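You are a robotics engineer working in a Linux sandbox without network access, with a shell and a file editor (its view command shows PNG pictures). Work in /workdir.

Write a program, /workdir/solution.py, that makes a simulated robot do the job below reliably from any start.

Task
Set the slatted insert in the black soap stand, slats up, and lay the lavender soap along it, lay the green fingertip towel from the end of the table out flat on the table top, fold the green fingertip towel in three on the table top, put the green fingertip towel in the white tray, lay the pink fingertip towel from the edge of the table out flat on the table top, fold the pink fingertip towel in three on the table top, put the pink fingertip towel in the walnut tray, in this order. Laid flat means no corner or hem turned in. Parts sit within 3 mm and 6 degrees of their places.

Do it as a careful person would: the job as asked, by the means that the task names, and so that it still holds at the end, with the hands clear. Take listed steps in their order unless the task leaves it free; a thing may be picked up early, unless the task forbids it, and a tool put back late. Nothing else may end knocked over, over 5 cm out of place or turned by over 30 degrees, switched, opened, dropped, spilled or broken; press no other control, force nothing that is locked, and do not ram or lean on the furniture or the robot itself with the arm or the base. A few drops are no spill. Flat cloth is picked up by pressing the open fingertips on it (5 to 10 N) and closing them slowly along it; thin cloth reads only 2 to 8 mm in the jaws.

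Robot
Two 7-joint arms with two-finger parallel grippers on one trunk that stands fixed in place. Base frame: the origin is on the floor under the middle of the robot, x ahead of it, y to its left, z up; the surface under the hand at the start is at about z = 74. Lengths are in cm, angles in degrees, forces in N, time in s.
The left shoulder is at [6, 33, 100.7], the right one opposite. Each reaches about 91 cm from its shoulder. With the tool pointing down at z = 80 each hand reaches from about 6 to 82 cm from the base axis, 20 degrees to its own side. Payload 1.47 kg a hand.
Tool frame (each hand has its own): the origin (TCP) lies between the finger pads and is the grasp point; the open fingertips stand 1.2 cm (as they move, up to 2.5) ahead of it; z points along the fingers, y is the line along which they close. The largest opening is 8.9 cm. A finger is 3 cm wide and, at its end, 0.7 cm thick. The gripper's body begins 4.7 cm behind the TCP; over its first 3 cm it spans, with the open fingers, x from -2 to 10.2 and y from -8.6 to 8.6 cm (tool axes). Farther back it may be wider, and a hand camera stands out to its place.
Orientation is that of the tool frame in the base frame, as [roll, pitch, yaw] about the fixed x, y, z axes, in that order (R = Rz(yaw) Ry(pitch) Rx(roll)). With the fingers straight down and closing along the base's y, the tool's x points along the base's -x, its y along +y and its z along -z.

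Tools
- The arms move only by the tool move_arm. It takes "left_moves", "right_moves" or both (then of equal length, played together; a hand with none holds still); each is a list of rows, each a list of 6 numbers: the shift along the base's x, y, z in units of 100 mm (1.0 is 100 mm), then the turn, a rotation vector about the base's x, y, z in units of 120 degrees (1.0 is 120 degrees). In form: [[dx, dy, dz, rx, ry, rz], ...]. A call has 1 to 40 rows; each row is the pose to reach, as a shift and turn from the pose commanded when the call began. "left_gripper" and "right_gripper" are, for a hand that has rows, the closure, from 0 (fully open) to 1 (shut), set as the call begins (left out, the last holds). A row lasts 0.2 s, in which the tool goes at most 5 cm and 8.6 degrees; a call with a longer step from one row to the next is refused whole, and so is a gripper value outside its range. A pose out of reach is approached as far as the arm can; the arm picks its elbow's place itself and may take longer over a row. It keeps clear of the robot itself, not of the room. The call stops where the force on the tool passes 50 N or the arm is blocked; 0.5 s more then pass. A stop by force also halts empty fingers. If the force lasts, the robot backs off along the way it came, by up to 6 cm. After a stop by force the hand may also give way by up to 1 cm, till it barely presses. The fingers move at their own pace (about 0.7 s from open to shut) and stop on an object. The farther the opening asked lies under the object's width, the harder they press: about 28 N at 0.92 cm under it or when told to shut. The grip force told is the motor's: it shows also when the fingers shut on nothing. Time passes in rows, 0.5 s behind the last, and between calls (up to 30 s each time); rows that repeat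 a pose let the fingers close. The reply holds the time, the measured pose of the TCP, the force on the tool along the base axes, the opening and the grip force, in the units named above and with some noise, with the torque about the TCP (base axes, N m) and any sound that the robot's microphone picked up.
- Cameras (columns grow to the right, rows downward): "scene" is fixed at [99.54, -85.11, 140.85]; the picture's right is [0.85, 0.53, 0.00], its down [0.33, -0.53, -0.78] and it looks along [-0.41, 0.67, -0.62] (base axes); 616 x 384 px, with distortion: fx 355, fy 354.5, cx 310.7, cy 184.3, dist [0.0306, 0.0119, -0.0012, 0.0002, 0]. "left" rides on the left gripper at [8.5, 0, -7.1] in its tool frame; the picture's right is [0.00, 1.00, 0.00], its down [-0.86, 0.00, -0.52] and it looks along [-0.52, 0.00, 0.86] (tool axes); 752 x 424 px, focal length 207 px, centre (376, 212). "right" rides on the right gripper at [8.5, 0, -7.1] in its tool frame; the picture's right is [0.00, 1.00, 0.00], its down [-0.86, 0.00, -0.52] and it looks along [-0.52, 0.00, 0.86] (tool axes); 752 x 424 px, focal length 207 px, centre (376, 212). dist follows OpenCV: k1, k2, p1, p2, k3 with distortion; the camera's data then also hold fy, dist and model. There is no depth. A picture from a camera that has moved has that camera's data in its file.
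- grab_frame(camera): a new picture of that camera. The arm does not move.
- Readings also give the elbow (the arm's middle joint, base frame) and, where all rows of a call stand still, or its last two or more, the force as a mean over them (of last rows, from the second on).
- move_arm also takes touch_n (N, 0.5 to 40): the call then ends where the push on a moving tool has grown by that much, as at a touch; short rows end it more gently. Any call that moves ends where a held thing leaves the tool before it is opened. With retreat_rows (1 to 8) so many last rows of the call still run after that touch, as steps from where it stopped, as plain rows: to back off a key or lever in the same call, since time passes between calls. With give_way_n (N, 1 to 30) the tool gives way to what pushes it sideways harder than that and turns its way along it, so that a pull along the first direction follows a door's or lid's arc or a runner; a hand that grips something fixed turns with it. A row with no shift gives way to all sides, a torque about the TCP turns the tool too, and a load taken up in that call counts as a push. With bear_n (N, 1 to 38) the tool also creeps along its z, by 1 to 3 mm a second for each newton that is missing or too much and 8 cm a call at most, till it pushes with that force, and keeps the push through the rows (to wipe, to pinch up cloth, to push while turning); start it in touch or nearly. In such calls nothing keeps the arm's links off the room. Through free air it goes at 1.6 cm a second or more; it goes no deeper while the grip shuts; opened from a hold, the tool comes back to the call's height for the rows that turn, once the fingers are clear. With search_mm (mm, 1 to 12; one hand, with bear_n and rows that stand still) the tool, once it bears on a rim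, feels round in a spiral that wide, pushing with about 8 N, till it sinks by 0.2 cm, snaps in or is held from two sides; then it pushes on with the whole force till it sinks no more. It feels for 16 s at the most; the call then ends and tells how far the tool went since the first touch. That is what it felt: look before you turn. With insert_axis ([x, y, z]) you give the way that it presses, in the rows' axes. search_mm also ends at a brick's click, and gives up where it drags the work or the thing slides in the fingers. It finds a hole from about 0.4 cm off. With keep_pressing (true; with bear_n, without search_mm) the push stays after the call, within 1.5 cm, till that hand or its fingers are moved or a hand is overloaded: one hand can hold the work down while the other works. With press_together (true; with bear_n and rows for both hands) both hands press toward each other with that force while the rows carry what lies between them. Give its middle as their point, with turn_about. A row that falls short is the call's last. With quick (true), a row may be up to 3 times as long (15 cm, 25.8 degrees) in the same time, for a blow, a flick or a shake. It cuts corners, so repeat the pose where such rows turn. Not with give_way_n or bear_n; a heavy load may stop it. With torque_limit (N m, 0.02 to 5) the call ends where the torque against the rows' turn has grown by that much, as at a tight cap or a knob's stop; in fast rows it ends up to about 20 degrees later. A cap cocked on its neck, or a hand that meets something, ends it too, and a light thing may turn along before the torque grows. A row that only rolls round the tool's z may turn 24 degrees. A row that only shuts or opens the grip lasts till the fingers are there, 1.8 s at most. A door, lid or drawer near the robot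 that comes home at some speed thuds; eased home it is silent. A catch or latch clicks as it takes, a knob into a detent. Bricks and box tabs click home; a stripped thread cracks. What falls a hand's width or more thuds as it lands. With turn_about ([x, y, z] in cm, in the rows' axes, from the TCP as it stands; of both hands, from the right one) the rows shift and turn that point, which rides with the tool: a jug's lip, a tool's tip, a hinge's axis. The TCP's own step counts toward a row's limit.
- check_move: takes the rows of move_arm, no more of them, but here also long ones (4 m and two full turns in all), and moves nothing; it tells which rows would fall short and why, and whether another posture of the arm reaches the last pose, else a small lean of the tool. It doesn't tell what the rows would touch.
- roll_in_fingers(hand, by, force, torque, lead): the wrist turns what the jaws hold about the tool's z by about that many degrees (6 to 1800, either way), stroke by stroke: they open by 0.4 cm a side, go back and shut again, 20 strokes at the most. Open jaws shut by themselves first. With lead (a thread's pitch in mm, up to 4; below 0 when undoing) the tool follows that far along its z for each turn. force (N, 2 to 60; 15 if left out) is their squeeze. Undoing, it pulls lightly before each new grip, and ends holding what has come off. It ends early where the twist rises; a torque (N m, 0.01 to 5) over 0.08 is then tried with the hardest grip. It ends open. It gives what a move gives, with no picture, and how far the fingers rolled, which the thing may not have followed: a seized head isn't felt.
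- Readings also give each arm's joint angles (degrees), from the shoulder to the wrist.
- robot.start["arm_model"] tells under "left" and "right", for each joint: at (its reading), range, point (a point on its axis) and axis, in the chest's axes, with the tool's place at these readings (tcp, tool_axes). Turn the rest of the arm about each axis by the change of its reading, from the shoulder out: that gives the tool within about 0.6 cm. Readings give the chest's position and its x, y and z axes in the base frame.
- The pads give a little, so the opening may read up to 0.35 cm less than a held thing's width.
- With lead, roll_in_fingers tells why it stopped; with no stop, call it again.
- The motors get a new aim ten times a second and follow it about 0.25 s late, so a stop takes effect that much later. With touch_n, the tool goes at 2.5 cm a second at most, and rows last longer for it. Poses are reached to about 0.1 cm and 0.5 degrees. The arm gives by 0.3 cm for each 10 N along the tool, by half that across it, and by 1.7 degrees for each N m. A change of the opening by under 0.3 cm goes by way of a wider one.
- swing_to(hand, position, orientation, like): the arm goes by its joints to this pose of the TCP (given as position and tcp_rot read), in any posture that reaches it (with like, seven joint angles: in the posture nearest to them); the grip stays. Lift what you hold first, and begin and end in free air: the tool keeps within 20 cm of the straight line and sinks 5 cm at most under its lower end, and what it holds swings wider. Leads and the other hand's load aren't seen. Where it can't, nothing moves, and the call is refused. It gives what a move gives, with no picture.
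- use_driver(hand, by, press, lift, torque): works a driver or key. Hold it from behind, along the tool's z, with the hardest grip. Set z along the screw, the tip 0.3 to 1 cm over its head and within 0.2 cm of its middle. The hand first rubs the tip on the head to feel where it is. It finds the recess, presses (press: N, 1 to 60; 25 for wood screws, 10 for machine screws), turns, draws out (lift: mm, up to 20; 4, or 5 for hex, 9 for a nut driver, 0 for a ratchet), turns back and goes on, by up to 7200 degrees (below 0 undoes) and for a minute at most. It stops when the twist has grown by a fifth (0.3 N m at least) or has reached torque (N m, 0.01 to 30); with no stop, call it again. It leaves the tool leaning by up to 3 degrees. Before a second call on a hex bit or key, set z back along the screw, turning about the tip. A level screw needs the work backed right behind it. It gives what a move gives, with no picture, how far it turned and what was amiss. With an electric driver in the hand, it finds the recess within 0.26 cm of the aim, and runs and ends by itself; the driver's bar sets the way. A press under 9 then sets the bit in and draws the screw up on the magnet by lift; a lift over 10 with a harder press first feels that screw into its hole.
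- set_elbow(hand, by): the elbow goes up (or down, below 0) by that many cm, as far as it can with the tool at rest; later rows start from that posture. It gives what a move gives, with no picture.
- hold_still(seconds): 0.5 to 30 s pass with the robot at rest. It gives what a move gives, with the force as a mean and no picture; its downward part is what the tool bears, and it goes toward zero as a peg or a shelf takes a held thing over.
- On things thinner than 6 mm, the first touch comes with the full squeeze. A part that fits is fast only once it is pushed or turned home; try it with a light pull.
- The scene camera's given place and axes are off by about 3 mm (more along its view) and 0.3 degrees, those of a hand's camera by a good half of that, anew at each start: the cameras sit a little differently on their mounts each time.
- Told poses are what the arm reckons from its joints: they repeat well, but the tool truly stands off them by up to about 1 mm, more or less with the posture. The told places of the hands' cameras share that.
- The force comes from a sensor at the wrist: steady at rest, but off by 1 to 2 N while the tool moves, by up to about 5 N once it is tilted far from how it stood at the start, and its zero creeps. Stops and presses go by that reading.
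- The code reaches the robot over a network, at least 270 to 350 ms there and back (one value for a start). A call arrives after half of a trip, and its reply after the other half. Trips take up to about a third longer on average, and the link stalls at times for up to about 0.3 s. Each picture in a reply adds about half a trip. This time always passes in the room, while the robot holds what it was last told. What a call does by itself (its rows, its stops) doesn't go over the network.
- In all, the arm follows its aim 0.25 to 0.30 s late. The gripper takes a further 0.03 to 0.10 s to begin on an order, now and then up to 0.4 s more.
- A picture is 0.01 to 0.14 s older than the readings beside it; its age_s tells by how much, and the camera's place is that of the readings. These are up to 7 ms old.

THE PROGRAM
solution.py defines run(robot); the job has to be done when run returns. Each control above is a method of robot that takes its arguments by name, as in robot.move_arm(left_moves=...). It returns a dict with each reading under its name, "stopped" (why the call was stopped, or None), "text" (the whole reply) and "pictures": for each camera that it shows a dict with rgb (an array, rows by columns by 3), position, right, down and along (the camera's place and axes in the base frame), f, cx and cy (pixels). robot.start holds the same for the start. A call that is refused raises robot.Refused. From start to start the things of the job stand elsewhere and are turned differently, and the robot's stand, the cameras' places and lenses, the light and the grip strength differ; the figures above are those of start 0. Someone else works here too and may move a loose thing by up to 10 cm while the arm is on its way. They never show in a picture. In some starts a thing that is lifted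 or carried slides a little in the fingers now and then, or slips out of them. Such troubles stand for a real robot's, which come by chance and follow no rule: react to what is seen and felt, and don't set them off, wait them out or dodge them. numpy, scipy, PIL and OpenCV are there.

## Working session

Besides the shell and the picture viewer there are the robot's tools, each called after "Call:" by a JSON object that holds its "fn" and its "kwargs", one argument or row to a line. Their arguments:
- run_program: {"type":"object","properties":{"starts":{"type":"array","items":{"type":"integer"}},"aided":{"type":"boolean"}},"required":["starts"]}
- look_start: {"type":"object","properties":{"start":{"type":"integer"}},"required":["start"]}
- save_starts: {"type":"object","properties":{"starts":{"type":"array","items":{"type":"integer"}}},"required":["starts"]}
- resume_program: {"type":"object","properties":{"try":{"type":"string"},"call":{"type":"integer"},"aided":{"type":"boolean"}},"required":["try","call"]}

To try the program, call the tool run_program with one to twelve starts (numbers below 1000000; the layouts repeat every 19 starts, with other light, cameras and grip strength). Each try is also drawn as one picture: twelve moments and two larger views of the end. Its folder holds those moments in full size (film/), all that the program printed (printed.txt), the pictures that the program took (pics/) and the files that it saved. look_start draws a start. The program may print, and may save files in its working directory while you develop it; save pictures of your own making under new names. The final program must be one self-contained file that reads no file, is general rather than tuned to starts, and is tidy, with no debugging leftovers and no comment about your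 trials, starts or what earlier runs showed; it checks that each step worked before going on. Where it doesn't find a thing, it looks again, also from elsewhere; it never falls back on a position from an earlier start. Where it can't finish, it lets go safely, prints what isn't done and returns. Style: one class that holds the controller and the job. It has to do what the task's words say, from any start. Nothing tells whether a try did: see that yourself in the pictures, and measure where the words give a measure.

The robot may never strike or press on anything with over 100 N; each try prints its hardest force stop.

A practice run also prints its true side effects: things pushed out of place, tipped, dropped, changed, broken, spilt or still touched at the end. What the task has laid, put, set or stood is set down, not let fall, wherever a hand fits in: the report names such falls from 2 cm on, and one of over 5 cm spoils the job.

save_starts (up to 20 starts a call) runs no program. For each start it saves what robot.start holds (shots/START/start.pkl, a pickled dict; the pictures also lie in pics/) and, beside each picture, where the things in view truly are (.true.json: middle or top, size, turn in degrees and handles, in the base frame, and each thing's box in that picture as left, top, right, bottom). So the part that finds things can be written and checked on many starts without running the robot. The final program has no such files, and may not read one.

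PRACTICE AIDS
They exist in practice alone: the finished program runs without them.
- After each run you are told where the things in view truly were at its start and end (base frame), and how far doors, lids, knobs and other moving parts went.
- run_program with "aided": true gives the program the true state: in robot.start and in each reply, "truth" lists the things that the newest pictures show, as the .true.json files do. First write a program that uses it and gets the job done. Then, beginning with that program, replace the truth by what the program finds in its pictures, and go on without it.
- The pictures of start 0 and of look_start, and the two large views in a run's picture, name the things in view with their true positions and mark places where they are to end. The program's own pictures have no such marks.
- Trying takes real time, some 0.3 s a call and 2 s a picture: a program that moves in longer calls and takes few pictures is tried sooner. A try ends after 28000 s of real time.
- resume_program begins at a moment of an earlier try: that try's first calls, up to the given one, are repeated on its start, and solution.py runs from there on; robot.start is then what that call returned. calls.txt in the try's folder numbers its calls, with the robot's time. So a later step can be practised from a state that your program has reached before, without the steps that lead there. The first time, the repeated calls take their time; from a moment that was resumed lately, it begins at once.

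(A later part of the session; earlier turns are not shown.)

```bash
cd /workdir; ls; wc -l src/*.py solution.py; cmp solution.py final_v6.py && echo same; cat src/a_base.py src/b_eye.py
```

```text
exp
final_v1.py
final_v2.py
final_v3.py
final_v4.py
final_v5.py
final_v6.py
lab.py
pics
runs
shots
solution.py
src
src_011
src_013
start0
tools
view
   229 src/a_base.py
   183 src/b_eye.py
   188 src/c_parts.py
   980 src/core.py
   379 src/core_old.py
   246 src/d_cloth.py
    65 src/dev.py
   134 src/e_fold.py
    84 src/eye.py
   958 solution.py
  3446 total
same
"""Sets up the soap stand, then lays out, folds and puts away the two fingertip towels."""
import contextlib
import itertools

import cv2
import numpy as np
from scipy import ndimage
from scipy.spatial.transform import Rotation

HANDS = ("left", "right")
SIDE = {"left": 1, "right": -1}
SHOULDER = {"left": np.array([6.0, 33.0, 100.7]), "right": np.array([6.0, -33.0, 100.7])}
TABLE = 74.0      # height of the table top
TIP = 2.45        # the shut fingertips stand this far ahead of the TCP
JAWS = 8.88       # largest opening
REACH = 63.0      # largest stretch of an arm, see Job.stretch_of
LONG, SHORT = 30.0, 27.0    # sides of a towel

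# Length, width, height and the radius of the edges.
SHAPE = {"stand": (11.6, 7.1, 1.8, 0.3), "insert": (10.0, 5.6, 1.7, 0.05), "soap": (6.8, 4.2, 2.2, 0.6),
         "walnut tray": (34.5, 14.5, 2.6, 0.3), "white tray": (34.5, 14.5, 2.6, 0.3)}
# Height of a part's foot in the stand, and of the fingertips over its foot when it is gripped.
SEAT = {"insert": 1.0, "soap": 2.7}
GRIP = {"insert": 0.7, "soap": 0.45}
# Tints (log R/G, log B/G, log G) against the wood of the table, and how far they spread.
TINT = {"stand": ((-0.19, 0.36, -0.65), (0.1, 0.18, 0.6)), "soap": ((-0.09, 0.62, 0.08), (0.09, 0.16, 0.4)),
        "walnut tray": ((0.04, 0.22, -0.55), (0.2, 0.12, 0.27)), "white tray": ((-0.22, 0.39, 0.55), (0.1, 0.18, 0.45))}
CLOTH = {"green": np.array([-0.38, 0.15, -0.22]), "pink": np.array([0.04, 0.33, 0.05])}
TRAY = {"green": "white tray", "pink": "walnut tray"}
# Places (x, y) and pitch of the left and the right hand for a look over the whole table.
VIEWPOINTS = (((50, 20, 25), (47, -30, 10)), ((44, 12, 10), (52, -42, 25)), ((54, 0, 25), (45, -55, 10)))


def unit(v):
    return np.asarray(v, float) / max(np.linalg.norm(v), 1e-9)


def distance(a, b):
    return np.linalg.norm(np.asarray(a)[..., :2] - np.asarray(b)[..., :2], axis=-1)


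def heading(v):
    return np.degrees(np.arctan2(v[1], v[0]))


def direction(angle):
    return np.array([np.cos(np.radians(angle)), np.sin(np.radians(angle))])


def wrap(angle, period=360.0):
    return (angle + period / 2) % period - period / 2


def turn(axis, angle):
    return Rotation.from_rotvec(np.radians(angle) * np.asarray(axis, float)).as_matrix()


def box_corners(place, length, width):
    along, across = length / 2 * direction(place[2]), width / 2 * direction(place[2] + 90)
    return place[:2] + np.array([along - across, along + across, across - along, -along - across])


def outside(points, place, length, width):
    """How far the points lie outside a rectangle; below zero inside it."""
    offset = points - place[:2]
    return np.maximum(np.abs(offset @ direction(place[2])) - length / 2, np.abs(offset @ direction(place[2] + 90)) - width / 2)


class Job:
    """The controller and the job.

    A pose is (x, y, height of the fingertips over the table, yaw, pitch, roll); a place is (x, y, heading).
    """

    def __init__(self, robot):
        self.robot = robot
        self.state = robot.start
        self.stance = {h: np.array([SIDE[h] * 180.0, 0, 0]) for h in HANDS}    # yaw, pitch and roll, with whole turns kept
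        self.holding = set()
        self.places = {}
        self.bounds = None     # near edge, right end and left end of the table
        self.middle = None     # middle of the free part of the table
        self.shading = None    # x, y and brightness of points on the towel seen last

    # ------------------------------------------------------------------ moving

    def call(self, name, **args):
        """Works a control, keeps its readings and tells if an arm has met the room."""
        reply = getattr(self.robot, name)(**args)
        for line in reply["text"].splitlines():
            if "leant on" in line or "blocked" in line:
                print("Warning:", line)
        if "left_position" in reply:
            self.state = reply
        return reply

    def frame(self, hand):
        return (np.array(self.state[hand + "_position"], float),
                Rotation.from_euler("xyz", self.state[hand + "_tcp_rot"], degrees=True).as_matrix())

    def pose(self, hand):
        position, axes = self.frame(hand)
        return np.r_[position + TIP * axes[:, 2] - [0, 0, TABLE], self.stance[hand]]

    def gap(self, hand):
        return self.state[hand + "_finger_gap"]

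    @staticmethod
    def axes_of(pose):
        return Rotation.from_euler("ZYX", np.r_[pose[3:], 0][:3], degrees=True).as_matrix() @ np.diag([-1.0, 1, -1])

    @staticmethod
    def stretch_of(hand, pose, axes):
        """How far the shoulder is from the wrist's bend when the fingertips are at this pose."""
        arm = np.add(pose[:3], [0, 0, TABLE]) - (24.7 + TIP) * axes[:, 2] - SHOULDER[hand]
        along = arm @ axes[:, 2]
        return np.hypot(along, np.sqrt(max(arm @ arm - along ** 2, 0)) - 7.6)

    def tool_frame(self, hand, pose):
        """The TCP and the tool's axes for a pose; the tool leans outward as far as the reach needs."""
        tip, axes = pose[:3] + [0, 0, TABLE], self.axes_of(pose)
        if self.stretch_of(hand, pose, axes) > REACH:
            across = unit(np.cross(tip - SHOULDER[hand], [0, 0, 1]))
            low, high = 0.0, 50.0
            for _ in range(10):
                lean = (low + high) / 2
                low, high = (lean, high) if self.stretch_of(hand, pose, turn(across, lean) @ axes) > REACH else (low, lean)
            axes = turn(across, high) @ axes
        return tip - TIP * axes[:, 2], axes

    def rows_for(self, routes, speed):
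        """Cuts routes into rows: for each row and hand the TCP, the tool's axes and the stance."""
        last = {h: self.pose(h) for h in routes}
        before = {h: self.frame(h) for h in routes}
        rows = []
        for leg in zip(*routes.values()):
            goal = {h: np.r_[point, last[h][len(point):]] for h, point in zip(routes, leg)}
            steps = int(max(max(np.linalg.norm((goal[h] - last[h])[:3]) / (0.2 * speed),
                                np.linalg.norm((goal[h] - last[h])[3:]) / 8.3) for h in routes)) + 1
            for share in np.arange(1, steps + 1) / steps:
                pose = {h: last[h] + share * (goal[h] - last[h]) for h in routes}
                after = {h: self.tool_frame(h, pose[h]) for h in routes}
                shift = {h: after[h][0] - before[h][0] for h in routes}
                spin = {h: Rotation.from_matrix(after[h][1] @ before[h][1].T).as_rotvec(degrees=True) for h in routes}
                parts = int(max(max(np.linalg.norm(shift[h]) / 4.95, np.linalg.norm(spin[h]) / 8.5) for h in routes)) + 1
                rows += [{h: (before[h][0] + part * shift[h], turn(spin[h], part) @ before[h][1], pose[h][3:]) for h in routes}
                         for part in np.arange(1, parts + 1) / parts]
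                before = after
            last = goal
        return rows

    def move(self, routes, speed=24.0, opening=None, **options):
        """Moves the hands together through their poses (what a pose leaves out stays). True if they got there."""
        rows = self.rows_for(routes, speed)
        origin = {h: self.frame(h) for h in routes}
        for first in range(0, len(rows), 40):
            batch, args = rows[first:first + 40], dict(options)
            for h in routes:
                args[h + "_moves"] = [((row[h][0] - origin[h][0]) / 10).tolist()
                                      + (Rotation.from_matrix(row[h][1] @ origin[h][1].T).as_rotvec(degrees=True) / 120).tolist()
                                      for row in batch]
                if opening is not None and h not in self.holding:
                    args[h + "_gripper"] = float(np.clip(1 - opening / JAWS, 0, 1))
            reply = self.call("move_arm", **args)
            origin = batch[-1]
            short = reply["stopped"] or "approached as far" in reply["text"]
            if short:
                origin = min(batch, key=lambda row: sum(np.linalg.norm(row[h][0] - self.frame(h)[0])
                                                        + 10 * np.linalg.norm(row[h][1] - self.frame(h)[1]) for h in routes))
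            self.stance.update({h: origin[h][2] for h in routes})
            if short:
                return False
        return True

    def jaws(self, hands, opening, rows=3, **options):
        for h in hands:
            options[h + "_moves"] = [[0.0] * 6] * rows
            if opening is not None:
                options[h + "_gripper"] = float(np.clip(1 - opening / JAWS, 0, 1))
        self.call("move_arm", **options)

    def release(self, hands, opening):
        self.jaws(hands, opening)
        self.holding -= set(hands)

    def travel(self, goals, opening=None, clear=10.0):
        """Takes hands to their goals by way of a clear height; other empty hands go out of the way."""
        goals = {h: goals.get(h) or self.parked(h) for h in HANDS if h in goals or h not in self.holding}
        for attempt in range(2):
            wound_up = (any(abs(self.state[h + "_joint angles"][2]) > 60 for h in HANDS)
                        or self.bounds and self.state["left_elbow"][1] > max(self.bounds[2] + 8, 35.5))
            if (attempt or wound_up) and not self.holding:
                self.take_posture()
            routes = {}
            for h, goal in goals.items():
                now = self.pose(h)
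                rise = max(now[2], clear) if distance(now, goal) > 3 else now[2]
                routes[h] = [[*now[:2], rise], [*goal[:2], max(goal[2], min(rise, clear)), *np.r_[goal[3:], 0, 0][:3]], goal]
            if self.move(routes, opening=opening):
                return True
            if self.holding:
                break
        return False

    def least_x(self, hand):
        """How far ahead a raised hand keeps, or its elbow would swing out past the table's end, where a wall may be."""
        return max(42, 72 - self.bounds[2]) if hand == "left" else 34

    def parked(self, hand):
        y = np.clip(self.middle[1] + SIDE[hand] * 38, -60, self.bounds[2] - 3)
        return [max(42, self.least_x(hand)), y, 25, SIDE[hand] * 180, 0]

    @staticmethod
    def yaw_for(hand, closing, near=205):
        """The yaw at which the jaws close along this heading."""
        near *= SIDE[hand]
        return near + wrap(closing - 90 - near, 180)

    def take_posture(self):
        """Brings both arms into an elbow-up posture with the wrists mid-range."""
        for h in sorted(HANDS, key=lambda h: SIDE[h] * self.pose(h)[1]):
            rise = 18 - self.pose(h)[2]
            if rise > 1:
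                self.call("move_arm", **{h + "_moves": [[0, 0, rise * k / 50, 0, 0, 0] for k in range(1, 6)]})
            with contextlib.suppress(self.robot.Refused):
                self.call("swing_to", hand=h, position=[44.0, SIDE[h] * 22.0, 104.0], orientation=[180.0, 0.0, 0.0],
                          like=[16, -18, 0, 125, 0, 73, 16])
                self.stance[h] = np.array([SIDE[h] * 180.0, 0, 0])

    # ------------------------------------------------------------------ seeing

    def picture(self, hand):
        return dict(self.call("grab_frame", camera=hand)["pictures"][hand], gap=self.gap(hand))

    @staticmethod
    def project(picture, points):
        rays = np.asarray(points, float) - picture["position"]
        depth = np.maximum(rays @ picture["along"], 1e-3)
        x, y = rays @ picture["right"] / depth, rays @ picture["down"] / depth
        if "dist" in picture:
            k1, k2, p1, p2, k3 = picture["dist"]
            r = x * x + y * y
            gain = 1 + r * (k1 + r * (k2 + r * k3))
            x, y = x * gain + 2 * p1 * x * y + p2 * (r + 2 * x * x), y * gain + p1 * (r + 2 * y * y) + 2 * p2 * x * y
        pixels = [picture["cx"] - 0.5 + picture["f"] * x, picture["cy"] - 0.5 + picture.get("fy", picture["f"]) * y]
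        return np.clip(np.stack(pixels, -1), -1e4, 1e4).astype(np.float32)

    def top_view(self, picture, centre, half, height, cell):
        """A map of the picture at one height: each cell's place and its tint against the wood (NaN where unseen)."""
        image = cv2.GaussianBlur(picture["rgb"].astype(np.float32), (0, 0), 0.7)
        rows, columns = np.indices(image.shape[:2])
        down, aside = (rows - picture["cy"]) / picture["f"], np.abs(columns - picture["cx"]) / picture["f"]
        inner = picture["gap"] / 24 - 0.03
        fingers = (down > 0.03 + picture["gap"] / 80) & (aside > inner) & (aside < inner + 0.1 + down)
        image[fingers | (down > 0.7)] = np.nan
        steps = np.arange(-half, half, cell)
        xy = np.stack(np.meshgrid(centre[0] + steps, centre[1] + steps, indexing="ij"), -1)
        pixels = self.project(picture, np.dstack([xy, np.full(xy.shape[:2], TABLE + height)]))
        log = np.log(cv2.remap(image, pixels, None, cv2.INTER_LINEAR, borderValue=[np.nan] * 3) + 4)
        tint = np.stack([log[..., 0] - log[..., 1], log[..., 2] - log[..., 1], log[..., 1]], -1)
        wood = np.array([0.24, -0.42, 0.0])
        for radius in (0.2, 0.1):
            alike = (distance(tint, wood) < radius) & (tint[..., 2] > 3.8)
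            wood = np.median(tint[alike], axis=0) if alike.any() else wood
        return xy, tint - wood

    def on_table(self, xy):
        near, right, left = self.bounds
        return (xy[..., 0] > near + 0.2) & (xy[..., 1] > right) & (xy[..., 1] < left - 0.2)

    def off(self, xy, thing):
        return outside(xy, self.places[thing], *SHAPE[thing][:2])

    def measure_table(self, pictures):
        found = []
        for picture in pictures:
            xy, tint = self.top_view(picture, (60, -25), 95, 0, 0.25)
            wood = ndimage.binary_opening((distance(tint, [0, 0]) < 0.17) & (tint[..., 2] > -0.8), iterations=2)
            labels = ndimage.label(wood)[0]
            wood = labels == np.argmax(np.bincount(labels[wood], minlength=1))
            near = np.percentile(xy[wood.argmax(0)[wood.any(0)], 0, 0], 12)
            found.append((near, *np.percentile(xy[wood][:, 1], [0.2, 99.8])))
        found = np.array(found)
        self.bounds = found[:, 0].mean(), found[:, 1].min(), found[:, 2].max()

    def find(self, picture, thing, centre, half, foot=0.0):
        """Where a thing is roughly, and how clearly it shows: the insert by its slots, the others by their tint."""
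        length, width, height, _ = SHAPE[thing]
        xy, tint = self.top_view(picture, centre, half, foot + 0.7 * height, 0.25)
        tint[..., 2] = np.maximum(tint[..., 2], -1.5 if thing == "insert" else -0.7)
        if thing == "insert":
            like = 2 * np.minimum(tint[..., 2], 0.3)
        else:
            like = np.clip(2.5 * np.exp(-0.5 * np.sum(((tint - TINT[thing][0]) / TINT[thing][1]) ** 2, -1)) - 0.45, 0, 1)
        like = np.float32(np.nan_to_num(like) * self.on_table(xy))
        steps = np.arange(-int(2.3 * length) - 9, int(2.3 * length) + 10) * 0.25
        grid = np.stack(np.meshgrid(steps, steps, indexing="ij"), -1)
        best = (0.0, np.r_[centre[:2], 0])
        for angle in range(-90, 90, 5):
            out, aside = outside(grid, np.array([0, 0, angle]), length, width), grid @ direction(angle + 90)
            masks = [(out < 0, (out > 0.3) & (out < 2))]
            if thing == "insert":
                masks = [((out < 0) & (np.abs(aside - slat) < 0.3), (out < 0) & (np.abs(aside - slot) < 0.25))
                         for slot, slat in ((-1.57, -0.78), (0, -0.78), (0, 0.78), (1.57, 0.78))]
            score = np.min([cv2.filter2D(like, -1, more / more.sum() - less / less.sum(), borderType=cv2.BORDER_CONSTANT)
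                            for more, less in masks], axis=0)
            k = np.unravel_index(np.argmax(score), score.shape)
            if score[k] > best[0]:
                best = (score[k], np.r_[xy[k], angle])
        return best

    @staticmethod
    def blocks(thing):
        """A thing's shape as convex point clouds: one rounded box, or the insert's four slats."""
        length, width, height, radius = SHAPE[thing]
        boxes = [(0, width, 0)]
        if thing == "insert":
            boxes = [(y, 0.9, 0.9) for y in np.linspace(0.45 - width / 2, width / 2 - 0.45, 4)]
        ball = radius * np.array([unit(v) for v in itertools.product(range(-2, 3), repeat=3)])
        cores = [itertools.product((radius - length / 2, length / 2 - radius), (y - w / 2 + radius, y + w / 2 - radius),
                                   (foot + radius, height - radius)) for y, w, foot in boxes]
        return [(np.array(list(core))[:, None] + ball).reshape(-1, 3) for core in cores]

    def fit(self, picture, thing, place, foot=0.0, span=(1.2, 0.7, 9)):
        """Refines a place until the thing's outline lies on the picture's edges. Gives the edges' strength too."""
        rgb = picture["rgb"].astype(np.float32)
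        colours = np.sqrt(rgb + 4) @ np.float32([[1, -1, 0], [0, -1, 1], [0.15, 0.15, 0.15]]).T
        if thing == "stand":    # its rim glints, so only the step from grey inside to wood outside counts
            colours = 0.05 * (rgb[..., 0] - rgb[..., 2])

        def pixels(points, places):
            c, s = direction(places[:, 2:3])
            return self.project(picture, np.stack([places[:, :1] + c * points[:, 0] - s * points[:, 1],
                                                   places[:, 1:2] + s * points[:, 0] + c * points[:, 1],
                                                   0 * c + points[:, 2] + TABLE + foot], -1))

        for blur, scale in ((1.6, 1), (0.8, 0.3), (0.8, 0.08)):
            points, normals = [], []
            for block in self.blocks(thing):
                seen = pixels(block, place[None])[0]
                hull = cv2.convexHull(seen, returnPoints=False)[:, 0]
                for a, b in zip(hull, np.roll(hull, -1)):
                    count = min(round(distance(seen[a], seen[b]) / 3), 60)
                    points += [block[a] + (block[b] - block[a]) * (k + 0.5) / count for k in range(count)]
                    normals += [unit(seen[b] - seen[a])[::-1] * [1.5 * blur, -1.5 * blur]] * count
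            trials = np.array(list(itertools.product(*(np.linspace(-1, 1, n) for n in (17, 13, 9))))) * span * scale
            places = place + trials @ turn([0, 0, 1], place[2]).T
            at, normals = pixels(np.array(points), places), np.float32(normals)
            image = cv2.GaussianBlur(colours, (0, 0), blur)
            jump = cv2.remap(image, at + normals, None, cv2.INTER_LINEAR) - cv2.remap(image, at - normals, None, cv2.INTER_LINEAR)
            score = np.sqrt(np.maximum(jump, 0) if thing == "stand" else np.linalg.norm(jump, axis=-1)).mean(1)
            place = places[np.argmax(score)]
        return score.max(), place

    def measure(self, picture, thing, place, foot=0.0, span=(0.8, 0.4, 4)):
        """A thing's place with its height fitted too, since the camera sits a little off its told place."""
        fits = [self.fit(picture, thing, place, foot + rise, span) for rise in np.arange(-0.6, 0.95, 0.15)]
        return max(fits, key=lambda pair: pair[0])[1]

    def outline(self, picture, colour, centre, half=34, height=0.4):
        """The rim of a towel as an anticlockwise ring of points 0.25 cm apart, or None."""
        xy, tint = self.top_view(picture, centre, half, height, 0.1)
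        own = CLOTH[colour]
        share = tint[..., :2] @ own[:2] / (own[:2] @ own[:2])
        aside = np.abs(tint[..., :2] @ unit([-own[1], own[0]]))
        mask = ((share > 0.5) & (share < 1.6) & (aside < 0.15) & (tint[..., 2] > -1.4)
                & (tint[..., 0] + tint[..., 2] < own[0] + own[2] + 0.42) & self.on_table(xy))
        if colour == "pink":
            mask &= (self.off(xy, "walnut tray") > 3) | (tint @ [1, 1, 0.25] > 0.27)
        mask = cv2.morphologyEx(mask.astype(np.uint8), cv2.MORPH_OPEN, np.ones((5, 5), np.uint8))
        contour = max(cv2.findContours(mask, cv2.RETR_EXTERNAL, cv2.CHAIN_APPROX_NONE)[0], key=cv2.contourArea, default=None)
        if contour is None or cv2.contourArea(contour) < 6000:
            return None
        inner = cv2.erode(mask, np.ones((13, 13), np.uint8)) > 0
        self.shading = np.c_[xy[inner], cv2.blur(np.nan_to_num(tint[..., 2]), (7, 7))[inner]]
        ring = ndimage.gaussian_filter1d(xy[contour[:, 0, 1], contour[:, 0, 0]], 2, axis=0, mode="wrap")
        if cv2.contourArea(ring.astype(np.float32), oriented=True) < 0:
            ring = ring[::-1]
        run = np.r_[0, np.cumsum(distance(ring[1:], ring[:-1]))]
        return np.stack([np.interp(np.arange(0, run[-1], 0.25), run, ring[:, k]) for k in range(2)], -1)

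    def look_around(self, *things):
        """Finds things or towels from high over the table, from other viewpoints if need be."""
        missing = list(things)
        for spots in VIEWPOINTS:
            self.travel({h: [x, y, 38, SIDE[h] * 180, pitch] for h, (x, y, pitch) in zip(HANDS, spots)}, JAWS)
            pictures = [self.picture(h) for h in HANDS]
            if self.bounds is None:
                self.measure_table(pictures)
            for thing in list(missing):
                if thing == "pink" and "walnut tray" in missing:    # the two are alike in tint, so the tray comes first
                    continue
                if thing in CLOTH:
                    rings = [self.outline(p, thing, (60, -10), 65, 1.0) for p in pictures]
                    seen = [(self.area(ring) * 10, ring) for ring in rings if ring is not None]
                else:
                    seen = [self.find(p, thing, (60, -20), 62) for p in pictures]
                score, place = max(seen, key=lambda pair: pair[0], default=(0, None))
                self.log("look", thing, round(score, 2), place if thing in SHAPE else place is not None and place.mean(0))  # DEV
                if score > 0.55:
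                    self.places[thing] = place
                    missing.remove(thing)
            if not missing:
                return
        raise LookupError("cannot find: " + ", ".join(missing))

    def find_free_area(self, other=None):
        """The middle of the table's free part: between the trays and the other towel, before the stand."""
        right = max(box_corners(self.places[t], *SHAPE[t][:2])[:, 1].max() for t in ("walnut tray", "white tray"))
        left = self.places[other][:, 1].min() if other else self.bounds[2]
        self.middle = np.array([self.bounds[0] + 17.5, right + np.clip((left - right) / 2, 17.5, 21)])
```

```bash
cd /workdir; cat src/c_parts.py
```

```text
    # ------------------------------------------------------------------ the soap stand

    def approach_for(self, hand, place):
        """The least pitch at which a hand reaches a place with its jaws across it, and the heading of its fingers."""
        radial = heading(place[:2] - SHOULDER[hand][:2])
        head = radial + wrap(place[2] - radial, 180)
        for pitch in range(0, 34, 2):
            pose = [*place[:2], 1, 180 + head, pitch]
            if self.stretch_of(hand, pose, self.axes_of(pose)) < REACH - 0.4:
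                return pitch, head
        return np.inf, head

    def plan_for(self, part):
        """The hand and pitch to take a part with, and whether that grip will do at the stand too."""
        pitches = {h: [self.approach_for(h, self.places[t])[0] for t in (part, "stand")] for h in HANDS}
        nearest = sorted(HANDS, key=lambda h: distance(SHOULDER[h], self.places[part]))
        hand = min(nearest, key=lambda h: max(pitches[h]))
        if max(pitches[hand]) <= 12:
            return hand, max(pitches[hand]), True
        hand = min(nearest, key=lambda h: pitches[h][0])
        return hand, pitches[hand][0], False

    def over(self, hand, place, height, pitch):
        """The pose at which the lower corners of the pads are this high over the middle of a place."""
        head = self.approach_for(hand, place)[1]
        xy = place[:2] + min(0.035 * pitch, 0.7) * direction(head)
        return [*xy, height + 1.5 * np.sin(np.radians(pitch)), SIDE[hand] * 180 + head, pitch]

    def look_closely(self, hand, thing, pitch, back=0.0):
        """Hovers over a thing and measures it. Gives the picture, or None if the thing is no longer under the hand."""
        expected = self.places[thing]
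        pose = self.over(hand, expected, 9, pitch)
        self.travel({hand: [*(pose[:2] + back * direction(pose[3])), *pose[2:]]}, JAWS)
        picture = self.picture(hand)
        score, place = self.fit(picture, thing, expected)
        self.log("close", thing, round(score, 2), place, expected)  # DEV
        if thing != "stand" or score < 0.8:
            clear, rough = self.find(picture, thing, expected, 20)
            self.log("rough", thing, round(clear, 2), rough)  # DEV
            if clear < 0.4:
                self.look_around(thing)
                return None
            score, place = max((score, place), self.fit(picture, thing, rough), key=lambda pair: pair[0])
        self.places[thing] = place
        return picture if distance(place, expected) < 2 and abs(wrap(place[2] - expected[2], 180)) < 15 else None

    def inspect_stand(self, hand):
        """Measures the stand with the camera right above it, where errors of height and size matter least."""
        for _ in range(4):
            picture = self.look_closely(hand, "stand", 13, back=6.6)
            if picture is not None:
                self.places["stand"] = self.measure(picture, "stand", self.places["stand"])
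                return picture
        raise LookupError("cannot find: stand")

    def seen_in_stand(self, picture, part):
        """Where a part lies in the stand, or None if it is not there."""
        place = stand = self.places["stand"]
        if part == "soap":
            clear, rough = self.find(picture, part, stand, 12, SEAT[part])
            if clear < 0.5 or distance(rough, stand) > 3.5:
                return None
            place = np.r_[rough[:2], stand[2] + wrap(rough[2] - stand[2], 180)]
        score, place = self.fit(picture, part, place, SEAT[part], (1.5, 0.7, 9))
        self.log("in stand", part, round(score, 2), place - stand)  # DEV
        return self.measure(picture, part, place, SEAT[part]) if score > 0.85 else None

    def space_round(self, part, place, length, width):
        """How far a rectangle at this place stays from all things but the part."""
        points = np.vstack([box_corners(place, a * length, b * width) for a in (0, 0.5, 1) for b in (0, 1)])
        return min(*(self.off(points, thing).min() for thing in SHAPE if thing != part),
                   *(distance(points[:, None], self.places[colour]).min() + 1 for colour in CLOTH))

    def finger_room(self, part, place):
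        return self.space_round(part, place, 3, SHAPE[part][1] + 3)

    def hemmed_in(self, part):
        """True if a part lies on the table too close beside something for a finger to pass."""
        place = self.places[part]
        return self.finger_room(part, place) < 0.7 and self.space_round(part, place, *SHAPE[part][:2]) > -0.5

    def slide_part(self, hand, part):
        """Draws a part that cannot be gripped where it lies to a nearer, open spot, with the fingertips on its top."""
        place, (length, width, top, _) = self.places[part], SHAPE[part]
        radial = heading(place[:2] - SHOULDER[hand][:2])
        choices = []
        for swerve in range(-90, 91, 10):
            shift = np.r_[-7 * direction(radial + swerve), 0]
            passage = min(self.space_round(part, place + share * shift, length, width) for share in (0.25, 0.5, 0.75, 1))
            choices.append((2 * min(passage, 1.5) + min(self.finger_room(part, place + shift), 2) - abs(swerve) / 60, shift))
        shift = max(choices, key=lambda choice: choice[0])[1]
        self.log("slide", part, shift, self.finger_room(part, place), self.finger_room(part, place + shift))  # DEV
        spot = place[:2] + 1.3 * direction(radial)
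        self.travel({hand: [*spot, top + 2.5, SIDE[hand] * 180 + radial, 30]}, 2.5)
        self.move({hand: [[*spot, top - 0.3]]}, speed=2, touch_n=3)
        self.jaws([hand], None, bear_n=5)
        self.move({hand: [[*(spot + shift[:2]), self.pose(hand)[2]]]}, speed=4, bear_n=5)
        self.move({hand: [[*self.pose(hand)[:2], 6]]}, speed=10)
        self.places[part] = place + shift
        self.look_closely(hand, part, 25)

    def take_part(self, hand, part, pitch, foot, grip):
        width = SHAPE[part][1]
        self.move({hand: [self.over(hand, self.places[part], foot + SHAPE[part][2] + 1, pitch)]}, opening=width + 1.5)
        if self.move({hand: [self.over(hand, self.places[part], foot + grip, pitch)]}, speed=2.5, touch_n=6):
            self.jaws([hand], width - 1)
            if abs(self.gap(hand) - width) < 0.4:
                self.holding.add(hand)
                return True
            self.jaws([hand], width + 1.5)
        return False

    def set_down(self, hand, pose, above):
        """Lowers the held part until it rests. Gives how much higher that was than the pose."""
        self.move({hand: [[*pose[:2], self.pose(hand)[2], *pose[3:]], [*pose[:2], pose[2] + above]]}, speed=8)
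        self.move({hand: [[*pose[:2], pose[2] - 0.7]]}, speed=1.2, touch_n=3)
        return self.pose(hand)[2] - pose[2]

    def carry_part(self, hand, part, place, pitch, grip):
        pose = self.over(hand, place, 3.8 + grip, pitch)
        self.move({hand: [[*self.pose(hand)[:2], pose[2]], pose]}, speed=14)
        return self.gap(hand) > SHAPE[part][1] - 0.5

    def seat_part(self, hand, part, goal, pitch, grip):
        """Measures the part in the jaws over the stand and sets it in. The camera's own error cancels out."""
        held = self.measure(self.picture(hand), part, goal, 3.8, (1.8, 0.6, 6))
        self.log("held", held - goal)  # DEV
        error = np.r_[(held - goal)[:2], 0]
        rest = self.set_down(hand, self.over(hand, goal - error, SEAT[part] + grip, pitch), 1.0)
        self.log("rest", rest)  # DEV
        return abs(rest) < 0.45

    def put_aside(self, hand, part, pitch, grip):
        other = self.places["soap" if part == "insert" else "insert"]
        spot = max((np.r_[self.middle + [2, y], 0] for y in (0, 9, -9)), key=lambda place: min(distance(place, other), 14))
        if self.carry_part(hand, part, spot, pitch, grip):
            self.set_down(hand, self.over(hand, spot, grip, pitch), 1.2)
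        self.places[part] = spot

    def set_in_stand(self, part, slack=0.13):
        """Puts the insert into the stand, or the soap along the insert, and checks how it sits."""
        offset, drift, placed, misses = np.zeros(3), np.zeros(3), False, 0
        for _ in range(14):
            if not placed:
                hand, pitch, direct = self.plan_for(part)
            self.log("plan", part, hand, pitch, direct)  # DEV
            if np.isinf(pitch):
                self.slide_part(hand, part)
                continue
            lies = None
            if direct:
                picture = self.inspect_stand(hand)
                lies = self.seen_in_stand(picture, part)
                if part == "soap" and lies is None:
                    insert = self.seen_in_stand(picture, "insert")
                    if insert is None:
                        return False
                    offset = (insert - self.places["stand"]) / 2
            goal = self.places["stand"] + offset
            if lies is not None:
                self.places[part] = lies
                if distance(lies, [goal - offset, goal + offset]).max() < slack and abs(lies[2] - goal[2]) < 3 + 3 * slack:
                    return True
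                if placed and distance(lies, goal) < 0.5:
                    drift[:2] += 0.6 * (lies - goal)[:2]
                    slack += 0.035 * (slack < 0.19)
            placed = False
            if lies is None:
                if self.look_closely(hand, part, pitch) is None or self.approach_for(hand, self.places[part])[0] > pitch + 2:
                    continue
                if misses >= (0 if self.hemmed_in(part) else 3):
                    self.slide_part(hand, part)
                    misses = -1
                    continue
            grip, goal = GRIP[part] if direct else 0.2, goal - drift
            if self.take_part(hand, part, pitch, 0 if lies is None else SEAT[part], grip):
                if direct and self.carry_part(hand, part, goal, pitch, grip) and self.seat_part(hand, part, goal, pitch, grip):
                    self.places[part], placed = goal, True
                elif self.gap(hand) > SHAPE[part][1] - 0.5:
                    self.put_aside(hand, part, pitch, grip)
                self.release([hand], SHAPE[part][1] + 1.2)
            else:
                misses += 1
            self.move({hand: [[*self.pose(hand)[:2], 9]]})
        return False

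    def set_up_stand(self):
        return any(self.set_in_stand("insert") and self.set_in_stand("soap") for _ in range(3))
```

```bash
cd /workdir; cat src/d_cloth.py
```

```text
    # ------------------------------------------------------------------ the rim of a towel

    @staticmethod
    def area(ring):
        """The area within a rim, as a share of a flat towel's."""
        return cv2.contourArea(ring.astype(np.float32)) / (LONG * SHORT)

    @staticmethod
    def box(ring):
        """The smallest rectangle round a rim: its place (heading within 45 degrees of x), depth and width."""
        centre, size, angle = cv2.minAreaRect(ring.astype(np.float32))
        return np.r_[centre, wrap(angle, 90)], *(size[::-1] if abs(wrap(angle, 180)) > 45 else size)

    @staticmethod
    def angles(ring, near, far):
        """The inner angle at each point of a rim, between its stretches from near to far points away."""
        ahead, behind = (np.roll(ring, way * far, 0) - np.roll(ring, way * near, 0) for way in (-1, 1))
        return (heading(behind.T) - heading(ahead.T)) % 360

    @staticmethod
    def arc(ring, first, last):
        return np.roll(ring, -first, 0)[:(last - first) % len(ring) + 1]

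    @staticmethod
    def bulge(arc):
        return np.abs((arc - arc[0]) @ direction(heading(arc[-1] - arc[0]) + 90)).max()

    @staticmethod
    def inward(ring, point):
        return unit(ring[distance(ring, point) < 6].mean(0) - point + 0.05 * (ring.mean(0) - point))

    def corners(self, ring):
        """The tips of a rim, as {index: fault}. A true corner of one layer is sharp, square and evenly lit."""
        sharp, angle = self.angles(ring, 0, 10), self.angles(ring, 2, 16)
        faults = {}
        for k in np.flatnonzero((sharp == ndimage.minimum_filter1d(sharp, 21, mode="wrap")) & (sharp < 170)):
            light = self.shading[distance(self.shading, ring[k]) < 3.5, 2]
            uneven = light.std() if len(light) > 20 else 0.1
            faults[k] = max(sharp[k] - 100, 0) / 12 + abs(angle[k] - 91) / 40 + np.log(max(uneven, 0.015) / 0.015)
        return faults

    def whole_hems(self, ring):
        """Stretches of a rim that may be a whole hem between two true corners, as (fault, start, end)."""
        corners, hems = self.corners(ring), []
        for a, b in itertools.permutations(corners, 2):
            misfit = np.abs(distance(ring[a], ring[b]) + 1 - [SHORT, LONG]).min()
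            hems.append((misfit / 2 + self.bulge(self.arc(ring, a, b)) / 1.5 + (corners[a] + corners[b]) / 2, ring[a], ring[b]))
        return hems

    def is_flat(self, ring):
        """True if the rim has four straight sides of full length: no corner or hem is turned in."""
        corners = [np.argmin(distance(ring, corner)) for corner in box_corners(*self.box(ring))]
        sides = [self.arc(ring, a, b) for a, b in zip(corners, np.roll(corners, -1))]
        lengths, bulge = np.array([distance(s[0], s[-1]) for s in sides]), max(self.bulge(s) for s in sides)
        self.log("flat?", np.round(lengths, 1), round(bulge, 1), round(self.area(ring), 2))  # DEV
        whole = any(np.all(lengths > np.array(full) - 2) for full in ([LONG, SHORT] * 2, [SHORT, LONG] * 2))
        return whole and bulge < 0.85 and self.area(ring) > 0.935

    # ------------------------------------------------------------------ handling cloth

    def survey(self, colour, centre=None, height=0.4):
        """A towel's rim as seen from above the middle of the free area, or from above another spot."""
        x, y = self.middle if centre is None else centre[:2]
        hand = "left" if y > self.middle[1] + 10 and not self.holding else "right"
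        self.colour = colour  # DEV
        self.travel({hand: [max(x - 1.5, self.least_x(hand)), y, 28, SIDE[hand] * 180, 13]}, JAWS)
        picture = self.picture(hand)
        heap = self.outline(picture, "pink", (x, y)) if colour == "green" and centre is None else None
        if heap is not None:
            self.places["pink"] = heap
        ring = self.outline(picture, colour, (x, y), height=height)
        if ring is None:
            self.let_go()
            self.look_around(colour)
            ring = self.places[colour]
        self.places[colour] = ring
        return ring

    def room(self, colour, xy):
        """How far a point is from the table's edges, the trays' rims, the stand and the other towel."""
        others = [distance(self.places[c], xy).min() for c in CLOTH if c != colour]
        return min(xy[0] - self.bounds[0], self.bounds[2] - xy[1], self.off(xy, "stand") - 2, *others,
                   *(abs(self.off(xy, tray)) for tray in TRAY.values()))

    def pinch(self, grasps, opening=4.5, above=2.0, press=6):
        """Presses the open fingertips on cloth and closes them along it. A grasp is a pose without a height."""
        if not self.travel({h: [x, y, above, *stance] for h, (x, y, *stance) in grasps.items()}, opening):
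            return False
        self.move({h: [[*grasp[:2], -0.3]] for h, grasp in grasps.items()}, speed=2.5, touch_n=4)
        if len(grasps) > 1:
            self.jaws(grasps, None, rows=4, bear_n=press)
        for stage in (5, 3, 0) if opening > 5 else (0,):
            self.jaws(grasps, stage, bear_n=press)
        self.holding |= set(grasps)
        if all(self.gap(h) > 0.2 for h in grasps):
            return True
        self.release(grasps, opening)
        return False

    def pinch_either_way(self, hand, spot, closing, above=2.0):
        """Pinches along a heading or, where the cloth will not buckle that way, across it."""
        return any(self.pinch({hand: (*spot, self.yaw_for(hand, closing + twist))}, above=above) for twist in (0, 90))

    def has_cloth(self):
        return all(self.gap(h) > 0.1 for h in self.holding)

    def carry(self, routes, speed=16):
        return self.has_cloth() and self.move(routes, speed) and self.has_cloth()

    def let_go(self):
        """Lays what the hands hold on the free area, opens them, lifts them gently and undoes the drift of the elbows."""
        routes = {}
        for h in self.holding:
            x, y, height = self.pose(h)[:3]
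            if height > 9:
                y = np.clip(y, self.middle[1] - 14 + 6 * SIDE[h], self.middle[1] + 14 + 6 * SIDE[h])
                routes[h] = [[self.middle[0] - 6, y, height], [self.middle[0] + 8, y, 3.5]]
            else:
                routes[h] = [[x, y, min(height, 3.5)]] * 2
        if routes:
            self.move(routes, speed=14)
            self.release(list(routes), 5)
        low = {h: [[*self.pose(h)[:2], 5]] for h in HANDS if self.pose(h)[2] < 4}
        if low:
            self.move(low, speed=6)
        self.take_posture()

    # ------------------------------------------------------------------ laying a towel flat

    def pick_up(self, hand, colour):
        """Lifts a towel by a spot well within it and clear of other things."""
        ring = self.places[colour]
        spots = [ring.mean(0) + share * (point - ring.mean(0)) for point in ring[::8] for share in (0, 0.35, 0.7)]
        spot = max(spots, key=lambda xy: min(self.room(colour, xy), distance(ring, xy).min() + 1))
        return (self.pinch_either_way(hand, spot, 0, above=7)
                and self.carry({hand: [[*spot, 9], [max(spot[0], self.least_x(hand)), spot[1], 30]]}))

    def clear_free_area(self):
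        """Moves the pink towel, which lies in the green one's way, to the far left corner."""
        goal = np.array([self.middle[0] + 21, self.bounds[2] - 13])
        if self.pick_up("left", "pink") and self.carry({"left": [[*goal, 28], [*goal, 4]]}):
            self.release(["left"], 5)
        self.let_go()
        self.survey("pink", goal)
        self.find_free_area("pink")

    def trail(self, spot, closing):
        """Lifts the towel with the left hand and draws it out over the free area, so that a corner trails last."""
        x, y = self.middle
        course = [[x - 9 + 23 * share, y - 19 + 37 * share, z] for share, z in ((0, 38), (0.75, 20), (1, 8))]
        return (self.pinch_either_way("left", spot, closing, above=5)
                and self.carry({"left": [[max(spot[0], self.least_x("left")), spot[1], 36], [*course[0], 145]]}, 24)
                and self.carry({"left": course[1:]}, 18))

    def draw_taut(self, x, y, height, yaw, widest):
        """Lifts the towel between both hands and pulls it just taut. Gives half the distance between the hands."""
        half = min(distance(self.pose("left"), self.pose("right")) - 0.6, widest - 4) / 2
        if self.carry({h: [[*self.pose(h)[:2], 9], [x, y + SIDE[h] * half, height, SIDE[h] * yaw]] for h in HANDS}, 18):
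            self.move({h: [[x, y + SIDE[h] * widest / 2, height]] for h in HANDS}, speed=2.5, touch_n=2)
        self.log("drawn", distance(self.pose("left"), self.pose("right")))  # DEV
        return distance(self.pose("left"), self.pose("right")) / 2 - 0.15

    def lay_doubled(self, colour, ring, tip):
        """Takes one hem beside the trailing corner as well and lays the towel doubled, with the other hem in the open."""
        held, choices = self.pose("left")[:2], []
        for way in (1, -1):
            arc = ring[(tip + way * np.arange(40)) % len(ring)]
            spot = arc[-1] + 1.6 * direction(heading(arc[-1] - arc[-16]) + way * 90)
            aside = abs((spot - held) @ direction(heading(ring[tip] - held) + 90))
            choices.append((aside - self.bulge(arc[4:]) - 5 * max(3 - self.room(colour, spot), 0), spot))
        spot = max(choices, key=lambda choice: choice[0])[1]
        if distance(spot, held) > 18 and self.pinch_either_way("right", spot, heading(held - spot)):
            x, y = self.middle + [0, 3]
            half = self.draw_taut(x - 11, y, 27, 180, 38)
            self.carry({h: [[x + 11.5, y + SIDE[h] * half, 2.5]] for h in HANDS})

    def open_out(self, colour, ring):
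        """One try at opening a crumpled towel out so far that a whole hem shows."""
        choices = []
        for k, fault in self.corners(ring).items():
            inward = self.inward(ring, ring[k])
            spot = ring[k] + 3 * inward
            awkward = max(3.5 - self.room(colour, spot), 0) + max(self.middle[1] - 20 - spot[1], 0) + max(spot[0] - 72, 0)
            choices.append((fault + 3 * awkward, spot, heading(inward)))
        fault, spot, closing = min(choices, key=lambda choice: choice[0], default=(np.inf, None, None))
        if fault > 15:
            if self.pick_up("right", colour):
                self.carry({"right": [[*(self.middle - [6, 4]), 30]]})
        elif self.trail(spot, closing):
            ring = self.survey(colour)
            if self.holding:
                tip = int(np.argmax(distance(ring, self.pose("left"))))
                length, angle = distance(ring[tip], self.pose("left")), self.angles(ring, 2, 16)[tip]
                self.log("trailed", round(length, 1), round(angle))  # DEV
                if length > 24 and angle < 115:
                    self.tag = "doubled"  # DEV
                    self.lay_doubled(colour, ring, tip)

    @staticmethod
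    def hem_grasps(start, end):
        """The way a hem faces (1 away from the robot, -1 toward it) and the grasps at its corners."""
        along = unit(end - start)
        outward = np.array([along[1], -along[0]])
        way = 1 if outward[0] > 0 else -1
        spots = [end - 2 * along - 1.2 * outward, start + 2 * along - 1.2 * outward][::way]
        return way, {h: (*spot, SIDE[h] * 270 + heading(way * outward)) for h, spot in zip(HANDS, spots)}

    def lay_by_hem(self, start, end):
        """Takes a hem by its corners, lets the towel hang and lays it on the free area with that hem leading."""
        way, grasps = self.hem_grasps(start, end)
        depth = LONG if distance(start, end) < 27.6 else SHORT
        (x, y), hang = self.middle - [way * depth / 2, 0], depth - 3.75
        if self.pinch(grasps, 3.5):
            half = self.draw_taut(x - way * 1.6, y, hang + 5, 270, LONG - 3)
            course = [(-1.6, hang + 2.75), (-0.6, hang - 0.75), (6.4, hang - 2.75),
                      (hang - 3.85, 6), (hang + 1.7, 3.5), (hang + 0.3, 1.2)]
            if self.carry({h: [[x + way * u, y + SIDE[h] * half, z] for u, z in course] for h in HANDS}):
                self.release(HANDS, 4.5)
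        return way

    def lay_flat(self, colour):
        """Lays a towel out flat on the free area. Gives its rim, or None."""
        ring, way, lays = self.survey(colour, self.places[colour].mean(0)), 0, 0
        for _ in range(45):
            if (colour == "green" and distance(ring.mean(0), self.middle) < 20
                    and outside(self.places["pink"], np.r_[self.middle, 0], 32, 35.6).min() < 0):
                self.tag = "clear"  # DEV
                self.clear_free_area()
                ring = self.survey(colour)
            if self.is_flat(ring) and distance(ring.mean(0), self.middle) < 5:
                return ring
            hems = [(fault + way * unit(b - a)[1], a, b) for fault, a, b in self.whole_hems(ring)
                    if fault < 3.2 and abs(unit(b - a)[1]) > 0.64
                    and all(self.room(colour, np.array(g[:2])) > 1.4 and SIDE[h] * (g[1] - self.middle[1]) > -8
                            for h, g in self.hem_grasps(a, b)[1].items())]
            if hems and self.area(ring) > 0.42 and lays < (6 if self.area(ring) > 0.75 else 2):
                self.tag = "hem"; self.log("hems", [round(h[0], 1) for h in hems])  # DEV
                way, lays = self.lay_by_hem(*min(hems, key=lambda hem: hem[0])[1:]), lays + 1
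            else:
                self.tag = "trail"  # DEV
                self.open_out(colour, ring)
                way = lays = 0
            self.let_go()
            ring = self.survey(colour)
        return None
```

```bash
cd /workdir; cat src/e_fold.py
```

```text
    # ------------------------------------------------------------------ folding and putting away

    def is_strip(self, ring, length):
        """True if a rim is that of a towel folded in three."""
        _, *sides = self.box(ring)
        third = LONG * SHORT / length / 3
        self.log("strip?", np.round(sides, 1), round(self.area(ring), 2))  # DEV
        return (abs(max(sides) - length) < 2.2 and min(sides) < third + 2.4
                and 0.29 < self.area(ring) < 0.385 and self.area(ring) * LONG * SHORT > 0.83 * sides[0] * sides[1])

    def fold_in_three(self, ring):
        """Takes up the far fold line at both ends and lays it on the near hem. Gives the length of the strip."""
        place, depth, width = self.box(ring)
        third, length = (LONG / 3, SHORT) if depth > width else (SHORT / 3, LONG)
        ahead, aside, radius = direction(place[2]), direction(place[2] + 90), third - 1.75
        spots = {h: place[:2] + (third / 2 + 0.8) * ahead + SIDE[h] * (width / 2 - 2) * aside for h in HANDS}
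        course = [(radius * (np.cos(t) - 1), 0.6 + (radius - 0.6) * np.sin(t)) for t in np.radians(range(30, 180, 30))]
        course.append((-0.9 - 2 * radius, 1.6))
        if (self.pinch({h: (*spots[h], SIDE[h] * 270 + place[2]) for h in HANDS}, 3.5)
                and self.carry({h: [[*(spots[h] + u * ahead), z] for u, z in course] for h in HANDS}, 10)):
            self.release(HANDS, 4.5)
        self.let_go()
        return length

    def look_at_tray(self, tray):
        x, y = self.places[tray][:2]
        self.travel({"right": [x - 1.5, y, 28, -180, 13]}, JAWS)
        return self.picture("right")

    def locate_tray(self, tray):
        """Measures where an empty tray stands now."""
        for _ in range(3):
            picture, expected = self.look_at_tray(tray), self.places[tray]
            clear, rough = self.find(picture, tray, expected, 34)
            self.log("tray", tray, round(clear, 2), rough)  # DEV
            if clear < 0.5:
                self.look_around(tray)
                continue
            self.places[tray] = self.fit(picture, tray, rough, span=(0.6, 0.4, 4))[1]
            if distance(rough, expected) < 4:
                return
        raise LookupError("cannot find: " + tray)

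    def scoop_up(self, colour, ring):
        """Slips a finger under one end of the strip to take all three layers. Gives the way that end points, or None."""
        place, _, width = self.box(ring)
        ends = []
        for side in (-1, 1):
            outward = side * direction(place[2] + 90)
            spot = ring[(ring - place[:2]) @ outward > width / 2 - 3].mean(0)
            spot += (width / 2 - (spot - place[:2]) @ outward) * outward
            heap = distance(self.places["pink"], spot).min() - 2 if colour == "green" else 20
            ends.append((min(self.off(spot, "walnut tray"), heap), side, spot - 3.15 * outward, outward))
        _, side, spot, outward = max(ends, key=lambda end: end[0])
        if self.pinch({"right": (*spot, place[2] - 180, 0, 13.5 * side)}, 8.0, 3.2, 9):
            if self.gap("right") > 0.7 and self.carry({"right": [[*(spot - 6 * outward), 10]]}) and self.gap("right") > 0.62:
                return outward
            self.move({"right": [[*(spot - 1.5 * outward), 2.2]]}, speed=10)
        return None

    def lay_in_tray(self, outward, length, tray):
        """Lets the strip hang before the table and draws it over the tray's near rim, which smooths its layers."""
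        goal, (x, y, _, yaw, *_) = self.places[tray], self.pose("right")
        along = direction(goal[2])
        first, last = (self.bounds[0] - 3.5 - goal[0]) / along[0], length / 2 - 4.6
        course = (first, length + 2), (first, 10), (-10, 7), (4, 5), (last, 4.5), (last - 1, 2.2)
        route = [[*(goal[:2] + u * along), z] for u, z in course]
        route[0].append(yaw + wrap(goal[2] - heading(outward)))
        route[3] += [route[0][3], 0, 0]
        if self.carry({"right": [[x + 3, y, length + 2], route[0]]}) and self.carry({"right": route[1:]}, 11):
            self.release(["right"], 4.5)
        self.let_go()

    def lies_in_tray(self, colour, length):
        """True if the towel lies folded within the rim of its tray."""
        tray = TRAY[colour]
        picture = self.look_at_tray(tray)
        place = self.fit(picture, tray, self.places[tray])[1]
        ring = self.outline(picture, colour, place, height=2.0)
        if ring is None:
            return False
        self.places[colour], beyond = ring, outside(ring, place, *SHAPE[tray][:2]).max()
        self.log("in tray?", round(distance(place, self.places[tray]), 2), round(beyond, 2))  # DEV
        return self.is_strip(ring, length) and distance(place, self.places[tray]) < 1.2 and beyond < 0.3

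    def put_in_tray(self, colour, length):
        """Puts the folded towel in its tray. True if it lies there neatly."""
        self.locate_tray(TRAY[colour])
        for _ in range(4):
            ring = self.survey(colour, height=1.6)
            if not self.is_strip(ring, length):
                break
            self.tag = "tray"  # DEV
            outward = self.scoop_up(colour, ring)
            if outward is not None:
                self.lay_in_tray(outward, length, TRAY[colour])
                return self.lies_in_tray(colour, length)
            self.let_go()
        return False

    def put_away(self, colour):
        """Lays a towel flat, folds it and puts it in its tray; begins again where a step went wrong."""
        self.find_free_area("pink" if colour == "green" else None)
        for _ in range(6):
            ring = self.lay_flat(colour)
            if ring is None:
                break
            self.tag = "fold"  # DEV
            if self.put_in_tray(colour, self.fold_in_three(ring)):
                return True
        return False

    def do_job(self):
        steps = [("set the insert in the stand and lay the soap on it", self.set_up_stand),
                 ("lay out, fold and put away the green towel", lambda: self.put_away("green")),
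                 ("lay out, fold and put away the pink towel", lambda: self.put_away("pink")),
                 ("leave the soap in its place", lambda: self.set_in_stand("soap", slack=0.24))]
        try:
            self.take_posture()
            self.look_around(*SHAPE, *CLOTH)
            self.find_free_area("pink")
            while steps and steps[0][1]():
                self.log("DONE", steps[0][0])  # DEV
                steps.pop(0)
        except (LookupError, ValueError, self.robot.Refused) as error:
            print("Stopped:", error)
        self.let_go()
        for name, _ in steps:
            print("Not done:", name)


def run(robot):
    Job(robot).do_job()
```

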